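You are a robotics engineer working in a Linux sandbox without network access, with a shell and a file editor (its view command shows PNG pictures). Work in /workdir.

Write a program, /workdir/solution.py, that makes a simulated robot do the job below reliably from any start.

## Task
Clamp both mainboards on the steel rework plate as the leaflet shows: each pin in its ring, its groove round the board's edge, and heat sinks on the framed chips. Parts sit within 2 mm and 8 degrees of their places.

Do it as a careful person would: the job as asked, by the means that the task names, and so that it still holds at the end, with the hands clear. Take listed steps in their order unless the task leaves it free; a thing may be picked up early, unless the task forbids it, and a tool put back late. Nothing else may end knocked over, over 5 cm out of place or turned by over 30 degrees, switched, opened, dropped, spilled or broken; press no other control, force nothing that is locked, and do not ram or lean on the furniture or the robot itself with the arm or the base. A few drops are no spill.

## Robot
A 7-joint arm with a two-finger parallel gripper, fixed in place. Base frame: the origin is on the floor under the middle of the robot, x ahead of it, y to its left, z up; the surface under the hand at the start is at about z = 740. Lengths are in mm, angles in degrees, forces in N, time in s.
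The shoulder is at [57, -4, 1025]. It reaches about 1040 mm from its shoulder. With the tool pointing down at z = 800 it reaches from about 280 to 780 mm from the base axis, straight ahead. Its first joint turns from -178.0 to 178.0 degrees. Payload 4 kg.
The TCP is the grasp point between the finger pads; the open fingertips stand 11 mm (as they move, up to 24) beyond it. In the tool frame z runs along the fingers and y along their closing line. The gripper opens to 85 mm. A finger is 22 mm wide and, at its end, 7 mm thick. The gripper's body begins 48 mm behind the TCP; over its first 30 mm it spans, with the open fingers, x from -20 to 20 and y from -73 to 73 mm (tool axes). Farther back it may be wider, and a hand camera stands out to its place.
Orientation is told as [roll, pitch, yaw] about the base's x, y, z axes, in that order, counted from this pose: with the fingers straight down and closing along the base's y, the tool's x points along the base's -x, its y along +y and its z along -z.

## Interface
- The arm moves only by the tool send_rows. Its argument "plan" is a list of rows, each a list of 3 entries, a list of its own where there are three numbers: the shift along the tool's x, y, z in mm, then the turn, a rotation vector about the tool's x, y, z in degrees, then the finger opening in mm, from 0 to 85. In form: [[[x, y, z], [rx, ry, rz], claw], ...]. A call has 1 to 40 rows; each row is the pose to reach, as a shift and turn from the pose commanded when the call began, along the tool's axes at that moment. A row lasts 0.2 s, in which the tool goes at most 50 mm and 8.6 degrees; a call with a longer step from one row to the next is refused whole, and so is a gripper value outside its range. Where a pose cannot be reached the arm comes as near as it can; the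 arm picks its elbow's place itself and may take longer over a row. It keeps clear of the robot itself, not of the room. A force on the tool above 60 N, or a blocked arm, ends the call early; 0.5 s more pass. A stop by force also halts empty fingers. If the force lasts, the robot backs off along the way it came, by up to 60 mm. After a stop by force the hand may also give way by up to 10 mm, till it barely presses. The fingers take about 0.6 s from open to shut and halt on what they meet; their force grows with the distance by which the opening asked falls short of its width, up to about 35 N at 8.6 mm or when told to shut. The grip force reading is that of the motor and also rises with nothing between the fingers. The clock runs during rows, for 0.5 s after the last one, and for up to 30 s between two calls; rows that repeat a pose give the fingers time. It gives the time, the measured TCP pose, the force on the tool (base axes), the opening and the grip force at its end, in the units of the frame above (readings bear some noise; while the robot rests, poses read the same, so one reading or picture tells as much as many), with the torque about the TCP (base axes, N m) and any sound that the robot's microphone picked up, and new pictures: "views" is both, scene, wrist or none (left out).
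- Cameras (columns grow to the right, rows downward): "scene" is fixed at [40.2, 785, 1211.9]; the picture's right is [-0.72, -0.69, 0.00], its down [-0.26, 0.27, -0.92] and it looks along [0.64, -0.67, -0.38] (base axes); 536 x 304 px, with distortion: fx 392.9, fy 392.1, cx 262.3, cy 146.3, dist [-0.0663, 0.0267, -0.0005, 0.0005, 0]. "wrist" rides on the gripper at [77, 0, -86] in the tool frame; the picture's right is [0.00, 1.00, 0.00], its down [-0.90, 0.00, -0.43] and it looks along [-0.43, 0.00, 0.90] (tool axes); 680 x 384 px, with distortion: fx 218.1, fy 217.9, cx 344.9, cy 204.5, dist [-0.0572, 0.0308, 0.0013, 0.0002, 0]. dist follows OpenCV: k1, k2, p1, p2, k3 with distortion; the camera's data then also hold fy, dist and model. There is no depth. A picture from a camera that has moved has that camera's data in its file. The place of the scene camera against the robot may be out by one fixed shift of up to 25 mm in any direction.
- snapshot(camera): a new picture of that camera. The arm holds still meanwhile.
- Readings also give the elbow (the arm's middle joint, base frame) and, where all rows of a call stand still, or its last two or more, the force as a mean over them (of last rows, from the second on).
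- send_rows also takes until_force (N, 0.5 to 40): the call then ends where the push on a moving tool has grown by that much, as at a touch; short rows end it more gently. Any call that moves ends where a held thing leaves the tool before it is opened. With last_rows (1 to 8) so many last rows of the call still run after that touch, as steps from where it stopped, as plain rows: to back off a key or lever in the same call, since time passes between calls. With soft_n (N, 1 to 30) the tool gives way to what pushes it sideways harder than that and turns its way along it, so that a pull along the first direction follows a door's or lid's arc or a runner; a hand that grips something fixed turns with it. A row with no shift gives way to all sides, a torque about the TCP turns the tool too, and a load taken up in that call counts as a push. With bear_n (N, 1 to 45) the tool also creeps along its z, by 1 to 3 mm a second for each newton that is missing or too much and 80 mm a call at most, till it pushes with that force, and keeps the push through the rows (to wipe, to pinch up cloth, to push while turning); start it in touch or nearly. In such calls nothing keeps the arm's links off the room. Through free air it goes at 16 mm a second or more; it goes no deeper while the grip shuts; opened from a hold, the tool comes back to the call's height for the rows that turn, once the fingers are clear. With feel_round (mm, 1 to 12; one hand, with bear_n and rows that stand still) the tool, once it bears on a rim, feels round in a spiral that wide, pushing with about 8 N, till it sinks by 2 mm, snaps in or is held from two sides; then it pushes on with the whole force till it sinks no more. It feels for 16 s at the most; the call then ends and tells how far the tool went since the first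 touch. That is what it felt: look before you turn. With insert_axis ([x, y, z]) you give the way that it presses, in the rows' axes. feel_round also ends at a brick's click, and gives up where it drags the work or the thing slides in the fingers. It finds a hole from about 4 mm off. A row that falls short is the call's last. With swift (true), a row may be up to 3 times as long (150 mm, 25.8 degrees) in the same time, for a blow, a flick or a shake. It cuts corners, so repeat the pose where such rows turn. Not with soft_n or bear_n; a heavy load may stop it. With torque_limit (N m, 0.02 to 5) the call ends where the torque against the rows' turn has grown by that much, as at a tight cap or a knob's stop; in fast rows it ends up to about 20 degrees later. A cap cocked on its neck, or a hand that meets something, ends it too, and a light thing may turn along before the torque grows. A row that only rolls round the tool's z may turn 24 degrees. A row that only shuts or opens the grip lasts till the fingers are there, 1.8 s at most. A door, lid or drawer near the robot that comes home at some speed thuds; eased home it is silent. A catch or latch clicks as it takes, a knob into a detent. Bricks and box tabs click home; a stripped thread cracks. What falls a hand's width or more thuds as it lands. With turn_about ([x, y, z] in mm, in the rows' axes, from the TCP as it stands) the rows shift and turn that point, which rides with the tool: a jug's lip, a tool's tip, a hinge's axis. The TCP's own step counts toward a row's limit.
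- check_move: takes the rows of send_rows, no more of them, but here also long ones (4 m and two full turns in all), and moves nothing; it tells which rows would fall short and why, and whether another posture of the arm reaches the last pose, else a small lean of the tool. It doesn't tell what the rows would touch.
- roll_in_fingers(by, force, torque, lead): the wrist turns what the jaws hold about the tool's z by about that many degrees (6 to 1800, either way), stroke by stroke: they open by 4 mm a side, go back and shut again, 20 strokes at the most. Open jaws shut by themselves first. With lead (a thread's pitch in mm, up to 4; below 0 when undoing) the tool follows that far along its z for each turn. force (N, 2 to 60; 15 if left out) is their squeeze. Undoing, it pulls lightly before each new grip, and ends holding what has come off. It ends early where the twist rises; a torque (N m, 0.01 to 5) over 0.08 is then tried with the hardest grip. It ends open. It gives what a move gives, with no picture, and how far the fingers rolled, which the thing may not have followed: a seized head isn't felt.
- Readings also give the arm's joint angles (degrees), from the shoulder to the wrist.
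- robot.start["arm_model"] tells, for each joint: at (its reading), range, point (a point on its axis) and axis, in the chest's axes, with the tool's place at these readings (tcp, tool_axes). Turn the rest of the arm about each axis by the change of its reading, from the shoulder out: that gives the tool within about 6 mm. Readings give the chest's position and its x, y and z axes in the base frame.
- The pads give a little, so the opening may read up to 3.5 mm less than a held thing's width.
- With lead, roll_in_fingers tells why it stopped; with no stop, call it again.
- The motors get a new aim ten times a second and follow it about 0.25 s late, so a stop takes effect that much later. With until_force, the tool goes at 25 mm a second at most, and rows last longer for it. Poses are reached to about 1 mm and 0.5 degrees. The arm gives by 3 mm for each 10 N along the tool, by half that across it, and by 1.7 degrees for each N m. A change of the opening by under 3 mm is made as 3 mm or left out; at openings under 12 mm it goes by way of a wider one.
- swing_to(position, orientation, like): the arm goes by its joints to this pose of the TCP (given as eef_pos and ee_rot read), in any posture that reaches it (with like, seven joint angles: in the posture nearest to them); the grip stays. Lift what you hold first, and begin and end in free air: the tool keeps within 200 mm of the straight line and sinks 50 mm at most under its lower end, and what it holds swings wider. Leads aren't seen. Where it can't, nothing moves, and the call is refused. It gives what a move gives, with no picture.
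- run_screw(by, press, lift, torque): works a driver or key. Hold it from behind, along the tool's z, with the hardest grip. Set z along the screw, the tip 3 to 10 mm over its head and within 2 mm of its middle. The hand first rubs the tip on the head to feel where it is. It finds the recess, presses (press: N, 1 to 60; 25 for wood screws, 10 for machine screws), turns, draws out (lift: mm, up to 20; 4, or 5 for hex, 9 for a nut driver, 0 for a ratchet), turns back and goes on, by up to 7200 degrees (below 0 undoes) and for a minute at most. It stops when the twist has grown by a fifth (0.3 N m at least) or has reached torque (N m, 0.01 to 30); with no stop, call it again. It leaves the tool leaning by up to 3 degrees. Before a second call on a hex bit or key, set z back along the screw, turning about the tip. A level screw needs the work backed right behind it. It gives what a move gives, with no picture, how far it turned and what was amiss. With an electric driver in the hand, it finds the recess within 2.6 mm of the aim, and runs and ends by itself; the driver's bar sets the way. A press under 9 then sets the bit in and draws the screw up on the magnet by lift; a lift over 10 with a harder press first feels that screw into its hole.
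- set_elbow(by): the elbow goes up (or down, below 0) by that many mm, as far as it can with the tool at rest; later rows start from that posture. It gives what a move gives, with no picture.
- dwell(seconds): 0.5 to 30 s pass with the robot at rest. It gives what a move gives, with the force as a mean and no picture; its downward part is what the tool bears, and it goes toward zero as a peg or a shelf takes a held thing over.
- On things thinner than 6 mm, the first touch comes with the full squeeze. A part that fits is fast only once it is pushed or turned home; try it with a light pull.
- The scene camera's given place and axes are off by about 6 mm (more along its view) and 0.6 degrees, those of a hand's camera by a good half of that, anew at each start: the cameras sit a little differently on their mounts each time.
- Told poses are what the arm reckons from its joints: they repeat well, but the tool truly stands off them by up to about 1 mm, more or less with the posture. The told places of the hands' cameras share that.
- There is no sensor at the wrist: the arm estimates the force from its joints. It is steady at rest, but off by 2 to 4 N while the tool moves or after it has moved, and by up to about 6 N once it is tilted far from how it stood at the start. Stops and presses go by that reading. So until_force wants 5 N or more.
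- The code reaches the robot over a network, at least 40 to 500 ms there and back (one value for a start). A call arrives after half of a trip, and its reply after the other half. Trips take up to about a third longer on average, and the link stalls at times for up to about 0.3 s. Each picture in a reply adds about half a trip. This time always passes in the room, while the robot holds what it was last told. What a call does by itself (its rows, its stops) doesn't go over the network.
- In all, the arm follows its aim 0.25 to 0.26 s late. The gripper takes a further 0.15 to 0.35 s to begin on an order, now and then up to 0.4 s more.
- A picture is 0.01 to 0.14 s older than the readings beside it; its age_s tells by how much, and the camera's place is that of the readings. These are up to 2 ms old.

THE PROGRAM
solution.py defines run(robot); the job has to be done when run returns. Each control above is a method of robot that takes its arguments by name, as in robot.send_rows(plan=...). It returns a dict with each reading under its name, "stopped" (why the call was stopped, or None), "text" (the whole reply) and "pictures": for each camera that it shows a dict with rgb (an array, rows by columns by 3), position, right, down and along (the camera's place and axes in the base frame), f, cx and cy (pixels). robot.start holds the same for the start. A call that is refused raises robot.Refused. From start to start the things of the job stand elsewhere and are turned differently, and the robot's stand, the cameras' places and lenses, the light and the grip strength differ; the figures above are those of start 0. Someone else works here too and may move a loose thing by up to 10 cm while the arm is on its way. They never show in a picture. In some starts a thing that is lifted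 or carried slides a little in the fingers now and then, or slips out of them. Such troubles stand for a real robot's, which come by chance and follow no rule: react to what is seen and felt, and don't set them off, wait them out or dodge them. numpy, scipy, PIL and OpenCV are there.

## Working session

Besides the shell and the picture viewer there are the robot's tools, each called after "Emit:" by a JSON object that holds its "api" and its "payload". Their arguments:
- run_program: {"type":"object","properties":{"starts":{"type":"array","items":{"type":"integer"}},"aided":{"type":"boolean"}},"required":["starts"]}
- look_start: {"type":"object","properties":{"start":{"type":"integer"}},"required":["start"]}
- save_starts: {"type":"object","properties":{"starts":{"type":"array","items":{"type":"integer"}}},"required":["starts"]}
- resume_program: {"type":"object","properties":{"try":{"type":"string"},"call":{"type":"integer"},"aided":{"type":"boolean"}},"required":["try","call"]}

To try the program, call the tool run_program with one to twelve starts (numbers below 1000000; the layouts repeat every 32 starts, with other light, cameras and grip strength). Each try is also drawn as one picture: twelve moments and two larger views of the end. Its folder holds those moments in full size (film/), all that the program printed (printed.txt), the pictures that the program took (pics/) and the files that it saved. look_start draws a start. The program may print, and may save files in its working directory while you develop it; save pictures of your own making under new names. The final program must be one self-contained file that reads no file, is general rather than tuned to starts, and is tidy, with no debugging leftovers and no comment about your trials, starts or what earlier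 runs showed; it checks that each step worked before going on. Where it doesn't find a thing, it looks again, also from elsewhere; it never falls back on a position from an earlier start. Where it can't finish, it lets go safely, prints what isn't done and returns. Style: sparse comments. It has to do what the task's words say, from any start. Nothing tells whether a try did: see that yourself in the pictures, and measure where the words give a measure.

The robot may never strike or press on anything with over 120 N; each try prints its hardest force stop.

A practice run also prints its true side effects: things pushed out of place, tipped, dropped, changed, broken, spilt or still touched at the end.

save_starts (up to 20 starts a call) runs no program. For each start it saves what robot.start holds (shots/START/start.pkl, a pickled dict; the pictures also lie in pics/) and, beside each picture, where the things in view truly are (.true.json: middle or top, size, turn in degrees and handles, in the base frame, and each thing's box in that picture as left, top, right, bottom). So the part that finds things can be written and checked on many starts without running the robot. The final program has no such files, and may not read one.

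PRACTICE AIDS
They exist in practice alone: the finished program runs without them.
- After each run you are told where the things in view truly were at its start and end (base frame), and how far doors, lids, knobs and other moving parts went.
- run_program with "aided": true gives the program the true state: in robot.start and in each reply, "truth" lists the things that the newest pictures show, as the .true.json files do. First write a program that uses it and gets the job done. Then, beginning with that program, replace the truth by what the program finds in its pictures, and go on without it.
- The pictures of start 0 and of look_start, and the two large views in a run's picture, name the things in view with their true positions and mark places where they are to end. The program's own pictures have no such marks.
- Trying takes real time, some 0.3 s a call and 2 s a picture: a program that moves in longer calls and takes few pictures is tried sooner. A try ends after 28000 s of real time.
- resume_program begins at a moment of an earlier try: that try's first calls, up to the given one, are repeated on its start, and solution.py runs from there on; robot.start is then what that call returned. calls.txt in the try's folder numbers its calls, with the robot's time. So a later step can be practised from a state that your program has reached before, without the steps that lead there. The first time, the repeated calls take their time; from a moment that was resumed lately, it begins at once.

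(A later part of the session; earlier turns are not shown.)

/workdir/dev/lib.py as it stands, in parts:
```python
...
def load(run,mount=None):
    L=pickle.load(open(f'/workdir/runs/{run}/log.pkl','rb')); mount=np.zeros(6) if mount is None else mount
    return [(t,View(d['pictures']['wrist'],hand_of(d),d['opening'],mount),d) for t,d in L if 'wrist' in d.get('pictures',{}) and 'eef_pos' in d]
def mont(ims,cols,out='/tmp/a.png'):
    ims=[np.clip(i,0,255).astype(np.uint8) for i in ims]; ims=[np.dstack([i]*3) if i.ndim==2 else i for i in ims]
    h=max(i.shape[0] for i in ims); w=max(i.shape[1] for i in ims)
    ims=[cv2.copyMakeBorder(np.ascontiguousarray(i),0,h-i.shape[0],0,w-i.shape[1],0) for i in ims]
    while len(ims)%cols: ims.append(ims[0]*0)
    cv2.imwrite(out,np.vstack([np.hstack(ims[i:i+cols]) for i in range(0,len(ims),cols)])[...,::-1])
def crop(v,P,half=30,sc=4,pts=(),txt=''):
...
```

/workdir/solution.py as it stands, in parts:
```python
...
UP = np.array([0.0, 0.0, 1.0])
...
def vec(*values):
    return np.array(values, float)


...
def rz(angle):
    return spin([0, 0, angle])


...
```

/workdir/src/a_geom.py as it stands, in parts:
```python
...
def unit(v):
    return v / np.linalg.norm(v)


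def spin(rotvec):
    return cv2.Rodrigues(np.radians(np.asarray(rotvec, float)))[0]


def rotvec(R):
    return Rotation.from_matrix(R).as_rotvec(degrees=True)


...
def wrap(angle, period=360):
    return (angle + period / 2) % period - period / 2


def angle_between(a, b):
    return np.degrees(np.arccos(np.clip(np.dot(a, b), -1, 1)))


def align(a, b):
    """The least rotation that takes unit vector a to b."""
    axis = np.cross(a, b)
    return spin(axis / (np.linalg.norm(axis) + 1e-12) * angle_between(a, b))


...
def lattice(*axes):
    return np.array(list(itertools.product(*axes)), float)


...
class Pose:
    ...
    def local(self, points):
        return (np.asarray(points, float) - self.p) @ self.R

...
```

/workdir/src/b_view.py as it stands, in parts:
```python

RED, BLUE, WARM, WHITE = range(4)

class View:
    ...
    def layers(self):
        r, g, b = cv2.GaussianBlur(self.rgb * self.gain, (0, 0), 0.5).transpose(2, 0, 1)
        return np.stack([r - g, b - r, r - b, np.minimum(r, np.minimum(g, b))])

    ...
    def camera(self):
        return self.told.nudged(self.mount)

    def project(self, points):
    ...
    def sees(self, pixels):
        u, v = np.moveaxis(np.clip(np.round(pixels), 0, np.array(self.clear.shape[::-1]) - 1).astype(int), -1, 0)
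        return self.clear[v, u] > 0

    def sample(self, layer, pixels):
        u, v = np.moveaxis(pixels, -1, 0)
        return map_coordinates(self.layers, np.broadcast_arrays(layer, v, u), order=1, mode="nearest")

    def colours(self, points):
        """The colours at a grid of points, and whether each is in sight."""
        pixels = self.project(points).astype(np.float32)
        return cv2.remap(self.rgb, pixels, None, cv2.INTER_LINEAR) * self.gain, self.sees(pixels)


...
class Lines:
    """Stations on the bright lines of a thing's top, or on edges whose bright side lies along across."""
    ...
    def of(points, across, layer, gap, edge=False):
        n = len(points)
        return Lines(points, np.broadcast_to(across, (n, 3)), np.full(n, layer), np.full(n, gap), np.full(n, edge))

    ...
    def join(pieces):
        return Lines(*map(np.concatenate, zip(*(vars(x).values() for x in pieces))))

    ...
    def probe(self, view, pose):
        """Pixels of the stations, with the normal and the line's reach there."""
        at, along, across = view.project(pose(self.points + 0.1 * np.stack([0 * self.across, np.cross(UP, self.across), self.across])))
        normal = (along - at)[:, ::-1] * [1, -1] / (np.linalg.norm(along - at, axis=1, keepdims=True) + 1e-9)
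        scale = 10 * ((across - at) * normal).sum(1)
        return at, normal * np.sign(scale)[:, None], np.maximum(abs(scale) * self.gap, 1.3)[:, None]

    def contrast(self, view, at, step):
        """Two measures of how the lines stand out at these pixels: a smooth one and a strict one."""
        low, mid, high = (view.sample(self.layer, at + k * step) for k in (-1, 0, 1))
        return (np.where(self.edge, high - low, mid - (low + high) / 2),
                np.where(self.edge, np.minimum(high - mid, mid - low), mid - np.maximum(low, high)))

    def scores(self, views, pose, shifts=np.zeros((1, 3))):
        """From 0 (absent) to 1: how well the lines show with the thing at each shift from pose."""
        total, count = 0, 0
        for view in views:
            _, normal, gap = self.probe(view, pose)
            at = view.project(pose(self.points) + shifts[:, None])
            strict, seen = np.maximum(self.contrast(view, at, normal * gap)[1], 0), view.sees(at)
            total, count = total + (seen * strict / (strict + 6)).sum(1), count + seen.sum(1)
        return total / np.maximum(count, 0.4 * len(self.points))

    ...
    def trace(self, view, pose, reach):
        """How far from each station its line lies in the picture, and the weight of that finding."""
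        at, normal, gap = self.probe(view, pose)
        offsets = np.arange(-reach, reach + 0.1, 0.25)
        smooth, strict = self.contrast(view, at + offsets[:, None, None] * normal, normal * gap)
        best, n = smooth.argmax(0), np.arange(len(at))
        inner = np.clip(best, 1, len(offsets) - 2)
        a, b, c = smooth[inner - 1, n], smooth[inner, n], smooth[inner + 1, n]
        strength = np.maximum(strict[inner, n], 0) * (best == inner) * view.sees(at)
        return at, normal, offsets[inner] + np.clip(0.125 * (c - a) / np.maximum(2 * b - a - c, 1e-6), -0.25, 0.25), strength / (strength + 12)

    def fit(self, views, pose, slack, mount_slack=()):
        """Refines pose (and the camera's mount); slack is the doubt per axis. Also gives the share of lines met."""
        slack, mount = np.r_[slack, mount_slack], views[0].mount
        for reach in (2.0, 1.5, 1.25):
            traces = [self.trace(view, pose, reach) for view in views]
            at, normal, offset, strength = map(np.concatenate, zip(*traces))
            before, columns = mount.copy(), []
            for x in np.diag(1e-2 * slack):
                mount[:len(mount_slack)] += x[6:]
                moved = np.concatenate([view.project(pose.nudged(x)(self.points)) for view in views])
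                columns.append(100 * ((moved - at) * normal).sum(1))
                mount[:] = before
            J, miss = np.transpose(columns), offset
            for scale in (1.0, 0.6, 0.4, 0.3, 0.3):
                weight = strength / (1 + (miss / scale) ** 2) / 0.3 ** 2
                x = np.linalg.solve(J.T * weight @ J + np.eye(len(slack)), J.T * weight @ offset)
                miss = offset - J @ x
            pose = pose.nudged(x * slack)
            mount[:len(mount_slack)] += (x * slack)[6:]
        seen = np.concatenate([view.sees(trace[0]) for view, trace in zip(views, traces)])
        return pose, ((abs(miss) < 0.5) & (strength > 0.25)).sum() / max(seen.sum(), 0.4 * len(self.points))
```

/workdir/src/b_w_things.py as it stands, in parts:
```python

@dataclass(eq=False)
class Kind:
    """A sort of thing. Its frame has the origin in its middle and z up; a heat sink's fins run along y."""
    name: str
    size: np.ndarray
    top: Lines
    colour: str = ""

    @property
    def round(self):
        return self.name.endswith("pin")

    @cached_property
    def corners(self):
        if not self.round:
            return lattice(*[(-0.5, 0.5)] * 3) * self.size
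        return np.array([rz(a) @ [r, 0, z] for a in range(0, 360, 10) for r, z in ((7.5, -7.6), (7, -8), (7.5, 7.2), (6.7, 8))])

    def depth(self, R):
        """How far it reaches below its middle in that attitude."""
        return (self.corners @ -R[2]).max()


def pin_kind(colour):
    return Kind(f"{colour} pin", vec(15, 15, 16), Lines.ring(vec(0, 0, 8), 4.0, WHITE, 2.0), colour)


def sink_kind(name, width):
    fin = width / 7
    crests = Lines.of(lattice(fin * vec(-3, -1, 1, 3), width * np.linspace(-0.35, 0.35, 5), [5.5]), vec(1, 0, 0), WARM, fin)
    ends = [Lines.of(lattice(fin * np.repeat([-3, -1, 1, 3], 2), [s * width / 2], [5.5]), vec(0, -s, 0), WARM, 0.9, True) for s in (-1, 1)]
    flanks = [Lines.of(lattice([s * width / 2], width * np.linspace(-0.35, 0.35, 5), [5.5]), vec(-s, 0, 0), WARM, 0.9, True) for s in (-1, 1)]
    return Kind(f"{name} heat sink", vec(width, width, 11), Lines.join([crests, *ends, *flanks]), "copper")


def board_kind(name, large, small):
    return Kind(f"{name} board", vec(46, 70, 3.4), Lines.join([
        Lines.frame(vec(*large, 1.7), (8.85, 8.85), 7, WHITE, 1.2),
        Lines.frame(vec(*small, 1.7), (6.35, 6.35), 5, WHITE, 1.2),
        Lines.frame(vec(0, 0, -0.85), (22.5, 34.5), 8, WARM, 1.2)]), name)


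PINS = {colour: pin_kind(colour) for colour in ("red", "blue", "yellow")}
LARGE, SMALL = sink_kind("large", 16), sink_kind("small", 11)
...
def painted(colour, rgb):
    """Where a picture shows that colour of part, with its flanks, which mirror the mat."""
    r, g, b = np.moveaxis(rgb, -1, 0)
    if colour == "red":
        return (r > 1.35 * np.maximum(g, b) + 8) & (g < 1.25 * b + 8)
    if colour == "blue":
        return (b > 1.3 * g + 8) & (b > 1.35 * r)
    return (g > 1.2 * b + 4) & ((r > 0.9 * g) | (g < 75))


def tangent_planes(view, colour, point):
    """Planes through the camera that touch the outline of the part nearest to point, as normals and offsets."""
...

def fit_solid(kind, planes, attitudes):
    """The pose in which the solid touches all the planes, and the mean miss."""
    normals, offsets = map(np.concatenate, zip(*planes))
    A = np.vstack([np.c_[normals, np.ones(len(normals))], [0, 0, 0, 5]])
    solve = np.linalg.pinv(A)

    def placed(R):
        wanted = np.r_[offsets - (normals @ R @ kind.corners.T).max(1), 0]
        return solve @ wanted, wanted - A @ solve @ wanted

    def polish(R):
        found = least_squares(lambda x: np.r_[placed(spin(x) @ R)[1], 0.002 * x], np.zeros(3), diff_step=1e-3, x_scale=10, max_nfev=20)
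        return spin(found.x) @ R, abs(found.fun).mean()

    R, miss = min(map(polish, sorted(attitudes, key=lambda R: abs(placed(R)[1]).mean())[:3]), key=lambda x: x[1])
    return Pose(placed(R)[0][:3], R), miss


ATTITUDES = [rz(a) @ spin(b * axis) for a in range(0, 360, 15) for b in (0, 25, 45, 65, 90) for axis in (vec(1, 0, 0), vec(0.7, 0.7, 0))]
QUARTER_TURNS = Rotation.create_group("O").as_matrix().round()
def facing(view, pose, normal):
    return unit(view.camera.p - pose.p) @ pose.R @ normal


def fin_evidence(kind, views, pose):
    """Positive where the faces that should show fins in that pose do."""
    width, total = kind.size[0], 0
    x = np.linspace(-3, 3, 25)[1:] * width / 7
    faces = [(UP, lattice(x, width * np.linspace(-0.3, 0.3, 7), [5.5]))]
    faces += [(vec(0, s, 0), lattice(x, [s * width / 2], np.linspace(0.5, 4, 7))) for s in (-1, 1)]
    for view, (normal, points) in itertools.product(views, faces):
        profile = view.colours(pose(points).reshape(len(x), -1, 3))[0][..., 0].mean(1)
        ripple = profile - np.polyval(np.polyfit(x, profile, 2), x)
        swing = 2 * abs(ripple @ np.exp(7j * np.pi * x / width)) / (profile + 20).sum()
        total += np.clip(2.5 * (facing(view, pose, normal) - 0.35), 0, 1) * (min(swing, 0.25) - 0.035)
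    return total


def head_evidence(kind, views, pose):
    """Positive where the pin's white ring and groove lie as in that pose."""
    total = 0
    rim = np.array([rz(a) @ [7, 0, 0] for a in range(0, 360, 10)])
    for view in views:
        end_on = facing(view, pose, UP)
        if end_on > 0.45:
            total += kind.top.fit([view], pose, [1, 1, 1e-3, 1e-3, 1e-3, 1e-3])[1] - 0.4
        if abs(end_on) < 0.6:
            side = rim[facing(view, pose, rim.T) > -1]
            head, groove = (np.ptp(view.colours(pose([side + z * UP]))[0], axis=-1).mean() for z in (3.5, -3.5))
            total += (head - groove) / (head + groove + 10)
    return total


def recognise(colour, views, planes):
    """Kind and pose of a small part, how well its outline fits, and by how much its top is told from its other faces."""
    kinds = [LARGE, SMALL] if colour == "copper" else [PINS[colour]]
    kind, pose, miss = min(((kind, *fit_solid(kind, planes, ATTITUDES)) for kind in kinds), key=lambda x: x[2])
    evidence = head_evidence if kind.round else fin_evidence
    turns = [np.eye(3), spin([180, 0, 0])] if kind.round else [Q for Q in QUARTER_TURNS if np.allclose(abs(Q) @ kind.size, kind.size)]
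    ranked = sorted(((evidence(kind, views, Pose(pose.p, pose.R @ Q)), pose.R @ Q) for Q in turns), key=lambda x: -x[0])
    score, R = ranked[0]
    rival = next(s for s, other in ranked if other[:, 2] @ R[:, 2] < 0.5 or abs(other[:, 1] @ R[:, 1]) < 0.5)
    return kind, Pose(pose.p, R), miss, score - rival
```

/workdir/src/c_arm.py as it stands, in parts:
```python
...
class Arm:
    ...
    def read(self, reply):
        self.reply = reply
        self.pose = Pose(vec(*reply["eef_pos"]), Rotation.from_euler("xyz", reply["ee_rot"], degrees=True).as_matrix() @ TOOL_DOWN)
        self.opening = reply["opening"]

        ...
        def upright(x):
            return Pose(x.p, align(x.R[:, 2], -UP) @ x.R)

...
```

View /tmp/a.png

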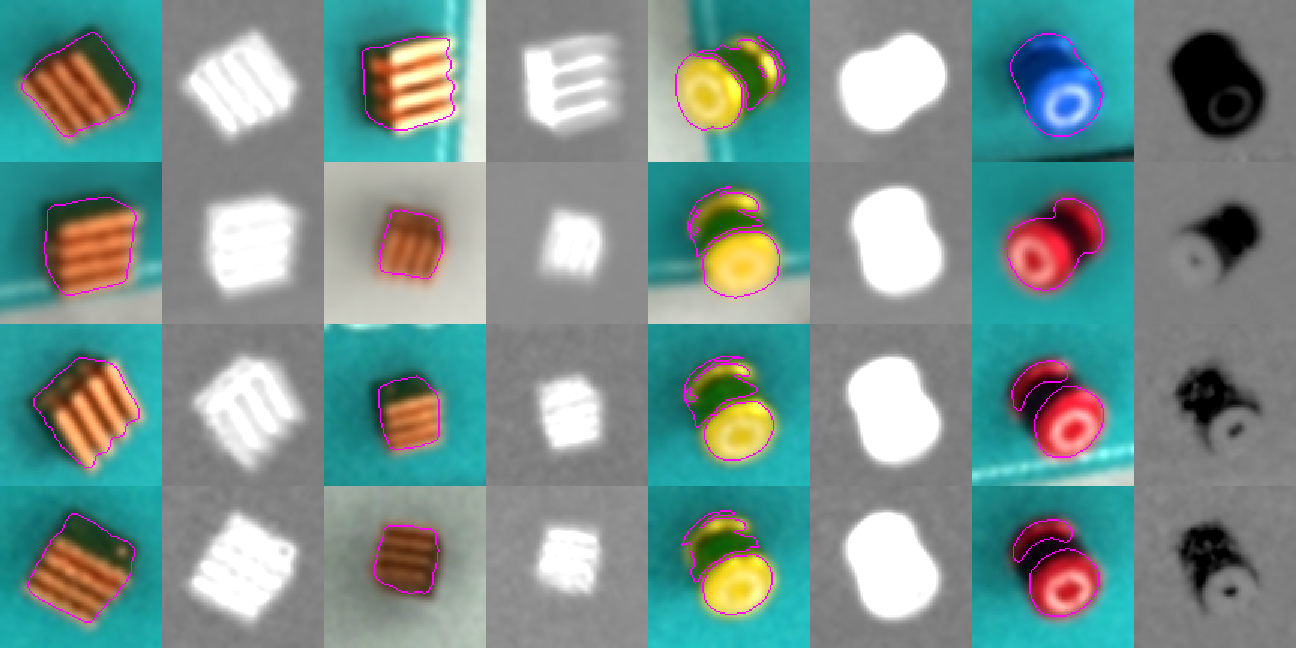

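```bash
cd /workdir && python - <<'E'
s=open('src/b_view.py').read()
s=s.replace("RED, BLUE, WARM, WHITE = range(4)","RED, BLUE, WARM, WHITE, BRIGHT = range(5)")
s=s.replace("np.minimum(r, np.minimum(g, b))])","np.minimum(r, np.minimum(g, b)), (r + 2 * g) / 3])")
open('src/b_view.py','w').write(s)
s=open('src/b_w_things.py').read()
s=s.replace("4.0, WHITE, 2.0","3.65, WHITE, 1.8")
s=s.replace("[5.5]), vec(1, 0, 0), WARM, fin)","[5.5]), vec(1, 0, 0), BRIGHT, fin)")
a=s.index("    @cached_property\n    def corners"); b=s.index("def pin_kind")
s=s[:a]+'''    @cached_property
    def core(self):
        """Points whose hull, grown by BEVEL, is the thing."""
        x, y, z = self.size / 2 - BEVEL
        return np.array([rz(a) @ [x, 0, h] for a in range(0, 360, 10) for h in (-z, z)]) if self.round else lattice([-x, x], [-y, y], [-z, z])

    def depth(self, R):
        """How far it reaches below its middle in that attitude."""
        x, y, z = abs(R[2]) * self.size / 2
        return z + (np.hypot(x, y) if self.round else x + y)


'''+s[b:]
s=s.replace("\n\n@dataclass(eq=False)\nclass Kind","\n\nBEVEL = 1.6\n\n\n@dataclass(eq=False)\nclass Kind")
s=s.replace("return (g > 1.2 * b + 4) & ((r > 0.9 * g) | (g < 75))","return (g > 1.13 * b + 3) & ((r > 0.9 * g) | (g < 80) | (b < 0.3 * g))")
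a=s.index("def fit_solid"); b=s.index("ATTITUDES =")
s=s[:a]+'''def fit_solid(kind, planes, attitudes, axes=np.eye(3)):
    """The pose in which the solid touches all the planes, free to turn about these axes, and the mean miss."""
    normals, offsets = map(np.concatenate, zip(*planes))
    A = np.vstack([np.c_[normals, np.ones(len(normals))], [0, 0, 0, 3]])
    solve = np.linalg.pinv(A)

    def placed(R):
        wanted = np.r_[offsets - BEVEL - (normals @ R @ kind.core.T).max(1), 0]
        return solve @ wanted, wanted - A @ solve @ wanted

    def polish(R):
        found = least_squares(lambda x: np.r_[placed(spin(x @ axes) @ R)[1], 0.002 * x], np.zeros(len(axes)), x_scale=10, max_nfev=20)
        return spin(found.x @ axes) @ R, np.sqrt(np.mean(found.fun ** 2))

    R, miss = min(map(polish, sorted(attitudes, key=lambda R: placed(R)[1].std())[:3]), key=lambda x: x[1])
    return Pose(placed(R)[0][:3], R), miss


def at_rest(kind, R):
    """The nearest attitude in which the thing stays put on a level top."""
    down = R[2]
    if kind.round and abs(down[2]) < 0.7:
        face = unit(down * [1, 1, 0])
    else:
        face = np.sign(down) * (np.arange(3) == (2 if kind.round else abs(down).argmax()))
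    return align(R @ face, UP) @ R


'''+s[b:]
s=s.replace("[0][..., 0].mean(1)","[0][..., 1].mean(1)").replace("(profile + 20).sum()","(profile + 10).sum()")
s=s.replace('''    evidence = head_evidence''','''    level, level_miss = fit_solid(kind, planes, [at_rest(kind, pose.R)], UP[None])
    if level_miss < 1.3 * miss + 0.05 or np.linalg.norm(rotvec(level.R @ pose.R.T)) < 8:
        pose = level
    evidence = head_evidence''')
open('src/b_w_things.py','w').write(s)
E
cat > dev/t_rec.py <<'E'
exec(open('dev/lib.py').read())
cal=pickle.load(open('dev/cal.pkl','rb'))
ims=[]
for s in (4,10,20,27,28,29):
    V=load(f'008_start{s}',cal[s][0]); groups=[]
    for t,v,d in V:
        if d.get('info') and 'main' not in t:
            if groups and groups[-1][0]==d['info']: groups[-1][1].append(v)
            else: groups.append((d['info'],[v]))
    for info,vs in groups:
        col='copper' if 'sink' in info['name'] else info['name'].split()[0]; c=vec(*info['centre'])
        t0=time.time(); pl=[tangent_planes(v,col,c+[2,-2,1]) for v in vs]
        if any(p is None for p in pl): print(s,info['name'],'none',[p is None for p in pl]); continue
        k,P,miss,mg=recognise(col,vs,pl)
        F,fm=fit_solid(k,pl,ATTITUDES); lv,lm=fit_solid(k,pl,[at_rest(k,F.R)],UP[None])
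        print(s,info['name'][:10],'|',k.name[:9],(P.p-c).round(1),'foot %.1f'%(P.p[2]-k.depth(P.R)),'tilt',info['tilt'],round(P.tilt),'dyaw',round(wrap(P.yaw-info['yaw'],180)),'miss %.2f/%.2f free %.0f margin %.2f'%(miss,lm,np.linalg.norm(rotvec(lv.R@F.R.T)),mg))
E
python dev/t_rec.py
```

```text
4 red clamp  | red pin [0.9 0.8 0.4] foot 739.9 tilt 90 90 dyaw 0 miss 0.32/0.32 free 0 margin 2.36
4 small heat | small hea [0.4 0.6 3.1] foot 742.6 tilt 90 90 dyaw 40 miss 0.68/0.71 free 3 margin 0.00
4 large heat | large hea [0.2 0.3 1.5] foot 747.0 tilt 0 0 dyaw 1 miss 0.24/0.25 free 2 margin 0.43
4 large heat | large hea [0.1 0.1 1.5] foot 747.0 tilt 0 0 dyaw 0 miss 0.20/0.25 free 10 margin 0.33
4 yellow cla | yellow pi [ 0.3 -0.5 -0.6] foot 745.4 tilt 0 0 dyaw 12 miss 0.44/0.49 free 6 margin 1.07
4 red clamp  | red pin [0.7 0.6 0.5] foot 740.0 tilt 90 90 dyaw 0 miss 0.26/0.27 free 2 margin 2.32
4 blue clamp | blue pin [ 0.6 -0.   0.7] foot 746.7 tilt 0 0 dyaw 42 miss 0.19/0.28 free 4 margin 1.20
10 blue clamp | blue pin [0.5 1.3 1.6] foot 741.1 tilt 90 90 dyaw -1 miss 0.39/0.39 free 2 margin 1.39
10 large heat | large hea [0.1 0.7 1. ] foot 741.0 tilt 90 90 dyaw -10 miss 0.28/0.30 free 2 margin 0.00
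10 large heat | large hea [0.1 1.  1.4] foot 746.9 tilt 0 0 dyaw -1 miss 0.39/0.48 free 9 margin 0.35
10 small heat | small hea [0.5 1.  0.4] foot 739.9 tilt 0 0 dyaw 1 miss 0.26/0.29 free 8 margin 0.02
10 yellow cla | yellow pi [-0.   0.3  0.3] foot 746.3 tilt 0 0 dyaw 3 miss 0.45/0.49 free 3 margin 0.74
10 red clamp  | red pin [ 0.4  0.3 -0.5] foot 745.5 tilt 0 0 dyaw -50 miss 0.22/0.30 free 6 margin 1.07
10 blue clamp | blue pin [ 0.3  0.3 -0.9] foot 745.1 tilt 0 0 dyaw 34 miss 0.21/0.22 free 3 margin 1.20
20 blue clamp | blue pin [1.2 0.4 0.3] foot 739.8 tilt 90 90 dyaw -79 miss 0.28/0.31 free 4 margin 2.40
20 small heat | small hea [1.2 0.5 1.4] foot 740.9 tilt 90 90 dyaw -87 miss 0.32/0.34 free 2 margin 0.00
20 large heat | large hea [0.8 0.4 1.7] foot 747.2 tilt 0 0 dyaw 0 miss 0.34/0.38 free 6 margin 0.41
20 large heat | large hea [1.1 0.3 1. ] foot 746.5 tilt 0 0 dyaw 0 miss 0.24/0.27 free 6 margin 0.44
20 yellow cla | yellow pi [ 0.4 -0.3 -0.4] foot 745.6 tilt 0 0 dyaw -24 miss 0.39/0.47 free 4 margin 0.87
20 red clamp  | red pin [ 0.7  0.3 -0.1] foot 745.9 tilt 0 0 dyaw 15 miss 0.22/0.31 free 3 margin 1.20
20 blue clamp | blue pin [0.8 0.4 0.1] foot 746.1 tilt 0 0 dyaw -53 miss 0.17/0.23 free 2 margin 1.20
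27 large heat | large hea [1.7 0.2 0.1] foot 739.4 tilt 39 40 dyaw -4 miss 0.32/1.11 free 41 margin 0.52
27 large heat | large hea [0.9 0.5 1.5] foot 747.0 tilt 0 0 dyaw 0 miss 0.26/0.28 free 4 margin 0.50
27 small heat | small hea [0.8 0.  2.1] foot 747.6 tilt 0 0 dyaw -1 miss 0.22/0.30 free 11 margin 0.00
27 yellow cla | yellow pi [ 1.1 -0.2 -0.6] foot 745.4 tilt 0 0 dyaw -88 miss 0.36/0.43 free 4 margin 0.95
27 red clamp  | red pin [1.  0.5 0.4] foot 746.4 tilt 0 0 dyaw 53 miss 0.22/0.35 free 6 margin 1.20
27 blue clamp | blue pin [ 1.2  0.4 -0.5] foot 739.5 tilt 0 0 dyaw 82 miss 0.21/0.23 free 1 margin 1.20
28 large heat | large hea [-0.5  1.   0.1] foot 740.0 tilt 30 30 dyaw 0 miss 0.32/0.93 free 30 margin 0.39
28 large heat | large hea [-0.6  0.5  1.3] foot 746.8 tilt 0 0 dyaw 0 miss 0.19/0.21 free 5 margin 0.33
28 small heat | small hea [-0.4  1.   2.8] foot 742.3 tilt 0 90 dyaw 1 miss 0.24/0.31 free 9 margin 0.01
28 yellow cla | yellow pi [-0.6 -0.5 -0.9] foot 745.1 tilt 0 0 dyaw -35 miss 0.31/0.33 free 2 margin 0.95
28 red clamp  | red pin [0.  0.2 0.4] foot 746.4 tilt 0 0 dyaw -40 miss 0.19/0.27 free 4 margin 1.20
28 blue clamp | blue pin [ 0.6  0.6 -0.6] foot 745.4 tilt 0 0 dyaw 16 miss 0.17/0.17 free 2 margin 1.20
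29 blue clamp | blue pin [ 0.9 -0.4  1.3] foot 740.8 tilt 90 90 dyaw 0 miss 0.28/0.28 free 1 margin 1.34
29 large heat | large hea [ 0.6 -0.4 -0.5] foot 739.6 tilt 19 19 dyaw 1 miss 0.31/0.71 free 19 margin 0.48
29 large heat | large hea [-0.1 -0.4  0.9] foot 746.4 tilt 0 0 dyaw 0 miss 0.31/0.40 free 14 margin 0.35
29 small heat | small hea [-0.5 -1.   2.2] foot 741.7 tilt 0 0 dyaw 1 miss 0.25/0.27 free 5 margin 0.04
29 yellow cla | yellow pi [ 0.6 -0.4  0.3] foot 740.3 tilt 0 0 dyaw 32 miss 0.55/0.59 free 5 margin 0.74
29 red clamp  | red pin [ 0.3 -0.3 -0. ] foot 746.0 tilt 0 0 dyaw -82 miss 0.18/0.20 free 3 margin 1.16
29 blue clamp | blue pin [ 0.  -0.3 -0.4] foot 745.6 tilt 0 0 dyaw 35 miss 0.25/0.29 free 4 margin 1.12
```

```bash
cd /workdir && cat > /tmp/a.py <<'E'
exec(open('dev/lib.py').read())
cal=pickle.load(open('dev/cal.pkl','rb'))
ims=[]
for s in (4,10,20,27,28,29):
    V=load(f'008_start{s}',cal[s][0]); groups=[]
    for t,v,d in V:
        if d.get('info') and 'small' in t:
            if groups and groups[-1][0]==d['info']: groups[-1][1].append(v)
            else: groups.append((d['info'],[v]))
    for info,vs in groups:
        c=vec(*info['centre']); pl=[tangent_planes(v,'copper',c) for v in vs]
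        k,P,miss,mg=recognise('copper',vs,pl)
        T=Pose(vec(*P.p[:2],info['foot_top_z'][0]+5.5),P.R); C=lattice(*[(-5.5,5.5)]*3)
        for v in vs:
            ims.append(crop(v,c,16,7,[P(C),T(C)],f"{s} d={np.linalg.norm(v.camera.p-c):.0f} a={angle_between(unit(v.camera.p-c),UP):.0f}"))
mont(ims,6)
E
python /tmp/a.py
```

```text
(no output)
```

View /tmp/a.png

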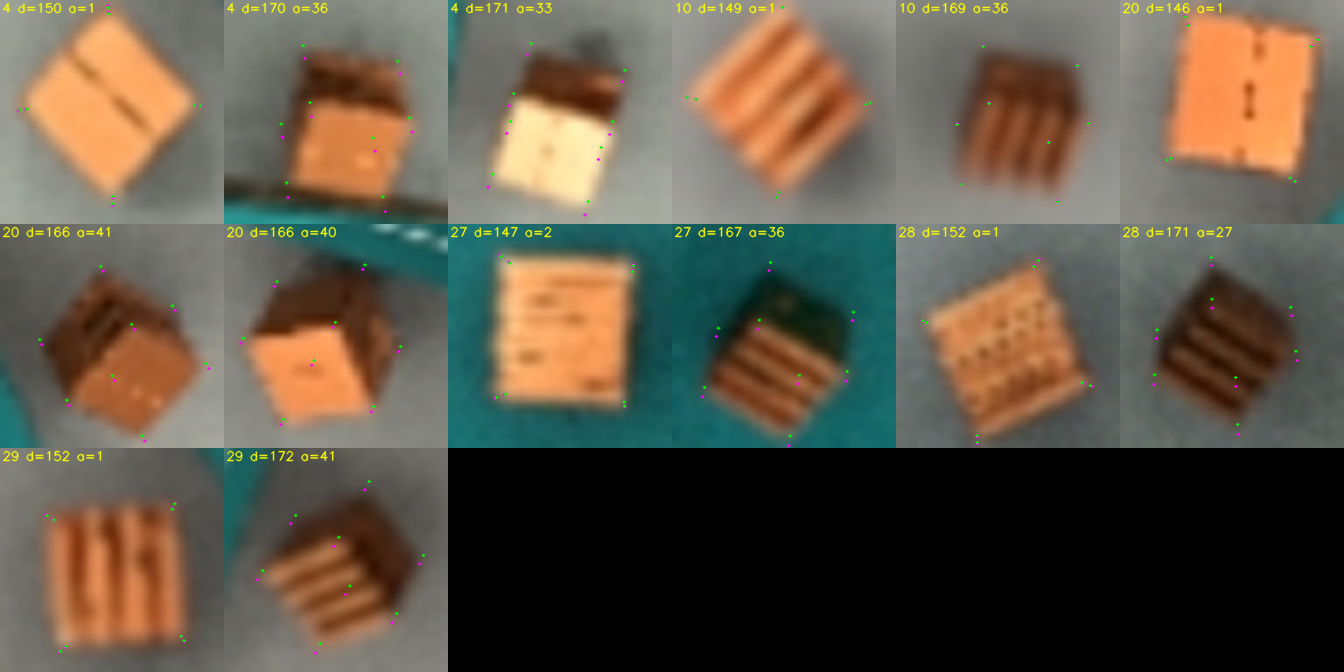

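```bash
cd /workdir && cat > /tmp/a.py <<'E'
exec(open('dev/lib.py').read())
cal=pickle.load(open('dev/cal.pkl','rb'))
ims=[]
for s in (4,10,20,27,28,29):
    V=load(f'008_start{s}',cal[s][0]); groups=[]
    for t,v,d in V:
        if d.get('info') and 'sink' in t:
            if groups and groups[-1][0]==d['info']: groups[-1][1].append(v)
            else: groups.append((d['info'],[v]))
    for info,vs in groups:
        if info['tilt']: continue
        c=vec(*info['centre']); pl=[tangent_planes(v,'copper',c) for v in vs]
        k,P,miss,mg=recognise('copper',vs,pl)
        T=Pose(vec(*P.p[:2],info['foot_top_z'][0]+5.5),rz(info['yaw'])); w=k.size[0]
        for v in vs:
            x=np.arange(-w/2-2,w/2+2,.1); pts=T(lattice(x,w*np.linspace(-.3,.3,7),[5.5]))
            pr=map_coordinates(v.rgb[...,1].astype(float),v.project(pts).T[::-1],order=3).reshape(len(x),-1).mean(1)
            pk=[i for i in range(3,len(x)-3) if pr[i]==pr[max(i-6,0):i+7].max()]
            y=np.arange(-w/2-3,w/2+3,.1); pts=T(lattice(np.linspace(-w*.4,w*.4,15),y,[5.5])); pe=v.sample(WARM,v.project(pts)).reshape(15,-1).mean(0); gr=np.gradient(pe)
            print(s,k.name[:5],'a=%.0f'%angle_between(unit(v.camera.p-c),UP),'peaks',x[pk].round(1),'ends',y[gr.argmax()].round(1),y[gr.argmin()].round(1),'len',(y[gr.argmin()]-y[gr.argmax()]).round(1))
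E
python /tmp/a.py
```

```text
4 large a=0 peaks [-7.2 -2.6  2.   6.7] ends -7.8 8.1 len 15.9
4 large a=41 peaks [-7.  -2.3  2.5] ends -9.4 7.9 len 17.3
4 large a=1 peaks [-7.2 -2.4  2.2  4.3  7. ] ends -8.2 8.0 len 16.2
4 large a=41 peaks [-6.7 -1.8  2.5  7.3] ends -7.4 10.9 len 18.3
10 large a=1 peaks [-6.8 -2.2  2.5  7. ] ends -8.5 7.8 len 16.3
10 large a=41 peaks [-7.6 -2.8  1.9] ends -8.4 8.0 len 16.4
10 small a=1 peaks [-5.  -1.5  1.5  4.9] ends -5.3 5.4 len 10.7
10 small a=36 peaks [-1.7  1.6  5. ] ends -5.9 4.6 len 10.5
20 large a=0 peaks [-6.9 -2.2  2.4  7. ] ends -7.6 8.2 len 15.8
20 large a=40 peaks [-7.4 -2.6  2.   6.7] ends -9.1 7.3 len 16.4
20 large a=1 peaks [-6.6 -2.1  2.7  4.7  7. ] ends -7.9 7.9 len 15.8
20 large a=41 peaks [-2.3  2.5  6.9] ends -8.6 7.4 len 16.0
27 large a=2 peaks [-7.  -2.3  2.3  6.9] ends -7.9 8.0 len 15.9
27 large a=42 peaks [-7.3 -2.4  2.2  6.8] ends -8.6 8.1 len 16.7
27 small a=2 peaks [-4.7 -3.  -0.1  1.6  3.1  4.8] ends -5.4 5.7 len 11.1
27 small a=36 peaks [-4.4 -1.1  2.1  6.4] ends -6.2 5.6 len 11.8
28 large a=1 peaks [-7.  -2.3  2.2  7. ] ends -7.8 8.0 len 15.8
28 large a=41 peaks [-7.  -2.2  2.5  8.4] ends -8.7 7.8 len 16.5
28 small a=1 peaks [-4.8 -3.3 -1.7 -0.2  1.4  4.8] ends -5.3 5.5 len 10.8
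28 small a=27 peaks [-4.6 -1.1  2. ] ends -5.7 5.4 len 11.1
29 large a=1 peaks [-6.6 -2.1  2.5  7.2] ends -8.0 8.2 len 16.2
29 large a=40 peaks [-7.3 -2.7  1.9] ends -7.8 8.3 len 16.1
29 small a=1 peaks [-5.  -1.6  1.4  4.7] ends -5.2 5.6 len 10.8
29 small a=41 peaks [-6.6 -2.2  1.   4.2] ends -5.2 5.9 len 11.1
```

```bash
cd /workdir && python - <<'E'
s=open('src/b_view.py').read()
s=s.replace('''        return at, normal * np.sign(scale)[:, None], np.maximum(abs(scale) * self.gap, 1.3)[:, None]
''','''        return at, normal * np.sign(scale)[:, None], np.maximum(abs(scale) * self.gap, 1.3)[:, None]

    def shown(self, view, pose, at):
        """Which stations are in sight; an edge counts only where it is the thing's outline."""
        return view.sees(at) & ~(self.edge & (self.across @ unit(pose.local(view.camera.p)) < -0.1))
''')
s=s.replace("strict, seen = np.maximum(self.contrast(view, at, normal * gap)[1], 0), view.sees(at)","strict, seen = np.maximum(self.contrast(view, at, normal * gap)[1], 0), self.shown(view, pose, at)")
s=s.replace("* (best == inner) * view.sees(at)","* (best == inner) * self.shown(view, pose, at)")
s=s.replace("np.concatenate([view.sees(trace[0]) for view, trace","np.concatenate([self.shown(view, pose, trace[0]) for view, trace")
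open('src/b_view.py','w').write(s)
s=open('src/b_w_things.py').read()
a=s.index("def sink_kind"); b=s.index("def board_kind")
s=s[:a]+'''def sink_kind(name, width):
    fins, along = width * FIN_PITCH * vec(-1.5, -0.5, 0.5, 1.5), width * np.linspace(-0.35, 0.35, 5)
    lines = [Lines.of(lattice(fins, along, [5.5]), vec(1, 0, 0), BRIGHT, width * FIN_PITCH / 2)]
    for s in (-1, 1):
        lines.append(Lines.of(lattice(np.r_[fins - 0.25, fins + 0.25], [s * width / 2], [5.5]), vec(0, -s, 0), WARM, 0.9, True))
        lines.append(Lines.of(lattice([s * width / 2], along, [5.5]), vec(-s, 0, 0), WARM, 0.9, True))
    return Kind(f"{name} heat sink", vec(width, width, 11), Lines.join(lines), "copper")


'''+s[b:]
s=s.replace("BEVEL = 1.6\n","BEVEL = 1.6\nFIN_PITCH = 7 / 24\n")
a=s.index("def fit_solid"); b=s.index("def at_rest")
s=s[:a]+'''def fit_solid(kind, planes, attitudes, floor=None):
    """The pose in which the solid touches all the planes, and the miss. On a floor it may only turn about the upright."""
    normals, offsets = map(np.concatenate, zip(*planes))
    axes, firm, floor = (np.eye(3), 0, 0) if floor is None else (UP[None], 8, floor)
    A = np.vstack([np.c_[normals, np.ones(len(normals))], [0, 0, 0, 3], [0, 0, firm, 0]])
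    solve = np.linalg.pinv(A)

    def placed(R):
        wanted = np.r_[offsets - BEVEL - (normals @ R @ kind.core.T).max(1), 0, firm * (floor + kind.depth(R))]
        return solve @ wanted, wanted - A @ solve @ wanted

    def polish(R):
        found = least_squares(lambda x: np.r_[placed(spin(x @ axes) @ R)[1], 0.002 * x], np.zeros(len(axes)), x_scale=10, max_nfev=20)
        return spin(found.x @ axes) @ R, np.sqrt(np.mean(found.fun ** 2))

    R, miss = min(map(polish, sorted(attitudes, key=lambda R: placed(R)[1].std())[:3]), key=lambda x: x[1])
    return Pose(placed(R)[0][:3], R), miss


'''+s[b:]
a=s.index("def fin_evidence"); b=s.index("def head_evidence")
s=s[:a]+'''def fin_evidence(kind, views, pose):
    """Positive where the faces that should show fins in that pose do."""
    width, total = kind.size[0], 0
    phase = np.linspace(-1.4375, 1.4375, 24)
    x = phase * width * FIN_PITCH
    patches = [(UP, lattice(x, s * width * np.linspace(0.15, 0.38, 5), [5.5])) for s in (-1, 1)]
    patches += [(vec(0, s, 0), lattice(x, [s * width / 2], np.linspace(1.2, 4.2, 5))) for s in (-1, 1)]
    for view, (normal, points) in itertools.product(views, patches):
        profile = view.colours(pose(points).reshape(len(x), -1, 3))[0][..., 1].mean(1)
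        ripple = profile - np.polyval(np.polyfit(x, profile, 2), x)
        swing = 2 * abs(ripple @ np.exp(2j * np.pi * phase)) / (profile + 10).sum()
        square_on = facing(view, pose, normal)
        total += np.clip(4 * (square_on - 0.45), 0, 1) * np.clip(12 * (1.01 - square_on), 0.3, 1) * (min(swing, 0.2) - 0.05)
    return 4 * total


'''+s[b:]
a=s.index("def recognise"); b=s.index("    evidence = head_evidence")
s=s[:a]+'''def recognise(colour, views, planes, floors):
    """Kind and pose of a small part, how far its outline misses, and by how much its top is told from its other faces."""
    kinds = [LARGE, SMALL] if colour == "copper" else [PINS[colour]]
    kind, pose, miss = min(((kind, *fit_solid(kind, planes, ATTITUDES)) for kind in kinds), key=lambda x: x[2])
    R = at_rest(kind, pose.R)
    foot = pose.p[2] - kind.depth(R)
    floor = min(floors(pose.p), key=lambda z: abs(z + 1 - foot))
    level, level_miss = fit_solid(kind, planes, [R], floor if abs(floor + 1 - foot) < 3.5 else foot)
    if level_miss < 1.3 * miss + 0.1 or np.linalg.norm(rotvec(R @ pose.R.T)) < 11:
        pose = level
'''+s[b:]
open('src/b_w_things.py','w').write(s)
s=open('dev/t_rec.py').read()
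s=s.replace("recognise(col,vs,pl)","recognise(col,vs,pl,lambda p:[740 if info['foot_top_z'][0]<744 else 746])")
s=s.replace("lv,lm=fit_solid(k,pl,[at_rest(k,F.R)],UP[None])","lv,lm=fit_solid(k,pl,[at_rest(k,F.R)],740 if info['foot_top_z'][0]<744 else 746)")
s=s.replace("'main' not in t:","'sink' in t:").replace("'miss %.2f","P.R[:,2].round(1),'miss %.2f")
open('dev/t_rec.py','w').write(s)
E
python dev/t_rec.py
```

```text
4 small heat | small hea [0.8 1.1 0.7] foot 740.2 tilt 90 90 dyaw 40 [-1.  0.  0.] miss 0.68/0.96 free 3 margin 0.02
4 large heat | large hea [0.5 0.1 0.6] foot 746.1 tilt 0 0 dyaw 1 [0. 0. 1.] miss 0.24/0.36 free 2 margin 1.56
4 large heat | large hea [0.2 0.4 0.6] foot 746.1 tilt 0 0 dyaw 0 [ 0. -0.  1.] miss 0.20/0.35 free 10 margin 1.42
10 large heat | large hea [0.4 0.8 0.1] foot 740.1 tilt 90 90 dyaw -10 [ 1.   0.2 -0. ] miss 0.28/0.42 free 2 margin 0.11
10 large heat | large hea [0.3 1.1 0.6] foot 746.1 tilt 0 0 dyaw -1 [ 0. -0.  1.] miss 0.39/0.52 free 9 margin 1.51
10 small heat | small hea [0.5 1.  0.5] foot 740.0 tilt 0 0 dyaw 1 [-0. -0.  1.] miss 0.26/0.29 free 8 margin 0.25
20 small heat | small hea [1.4 0.7 0.6] foot 740.1 tilt 90 90 dyaw -87 [-0.5  0.8 -0. ] miss 0.32/0.43 free 2 margin 0.02
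20 large heat | large hea [1.  0.7 0.6] foot 746.1 tilt 0 0 dyaw 0 [ 0. -0.  1.] miss 0.34/0.48 free 6 margin 1.56
20 large heat | large hea [1.2 0.3 0.5] foot 746.0 tilt 0 0 dyaw 0 [ 0. -0.  1.] miss 0.24/0.30 free 6 margin 1.71
27 large heat | large hea [1.7 0.2 0.1] foot 739.4 tilt 39 40 dyaw -4 [-0.1  0.6  0.8] miss 0.31/1.53 free 41 margin 2.66
27 large heat | large hea [1.  0.8 0.6] foot 746.1 tilt 0 0 dyaw -1 [0. 0. 1.] miss 0.26/0.38 free 4 margin 1.85
27 small heat | small hea [1.1 0.3 0.6] foot 746.1 tilt 0 0 dyaw -1 [-0. -0.  1.] miss 0.22/0.47 free 11 margin 0.31
28 large heat | large hea [-0.5  1.   0.1] foot 740.0 tilt 30 30 dyaw 0 [-0.   0.5  0.9] miss 0.32/1.63 free 30 margin 2.06
28 large heat | large hea [-0.4  0.4  0.5] foot 746.0 tilt 0 0 dyaw 0 [ 0. -0.  1.] miss 0.19/0.29 free 5 margin 1.51
28 small heat | small hea [-0.9  0.7  0.6] foot 740.1 tilt 0 0 dyaw 1 [0. 0. 1.] miss 0.24/0.47 free 9 margin 0.59
29 large heat | large hea [ 0.6 -0.4 -0.5] foot 739.6 tilt 19 19 dyaw 1 [ 0.3 -0.   0.9] miss 0.31/1.08 free 19 margin 2.03
29 large heat | large hea [-0.  -0.5  0.5] foot 746.0 tilt 0 0 dyaw 0 [0. 0. 1.] miss 0.31/0.41 free 14 margin 1.54
29 small heat | small hea [-0.5 -0.5  0.6] foot 740.1 tilt 0 0 dyaw 1 [-0.  0.  1.] miss 0.25/0.51 free 5 margin 0.50
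```

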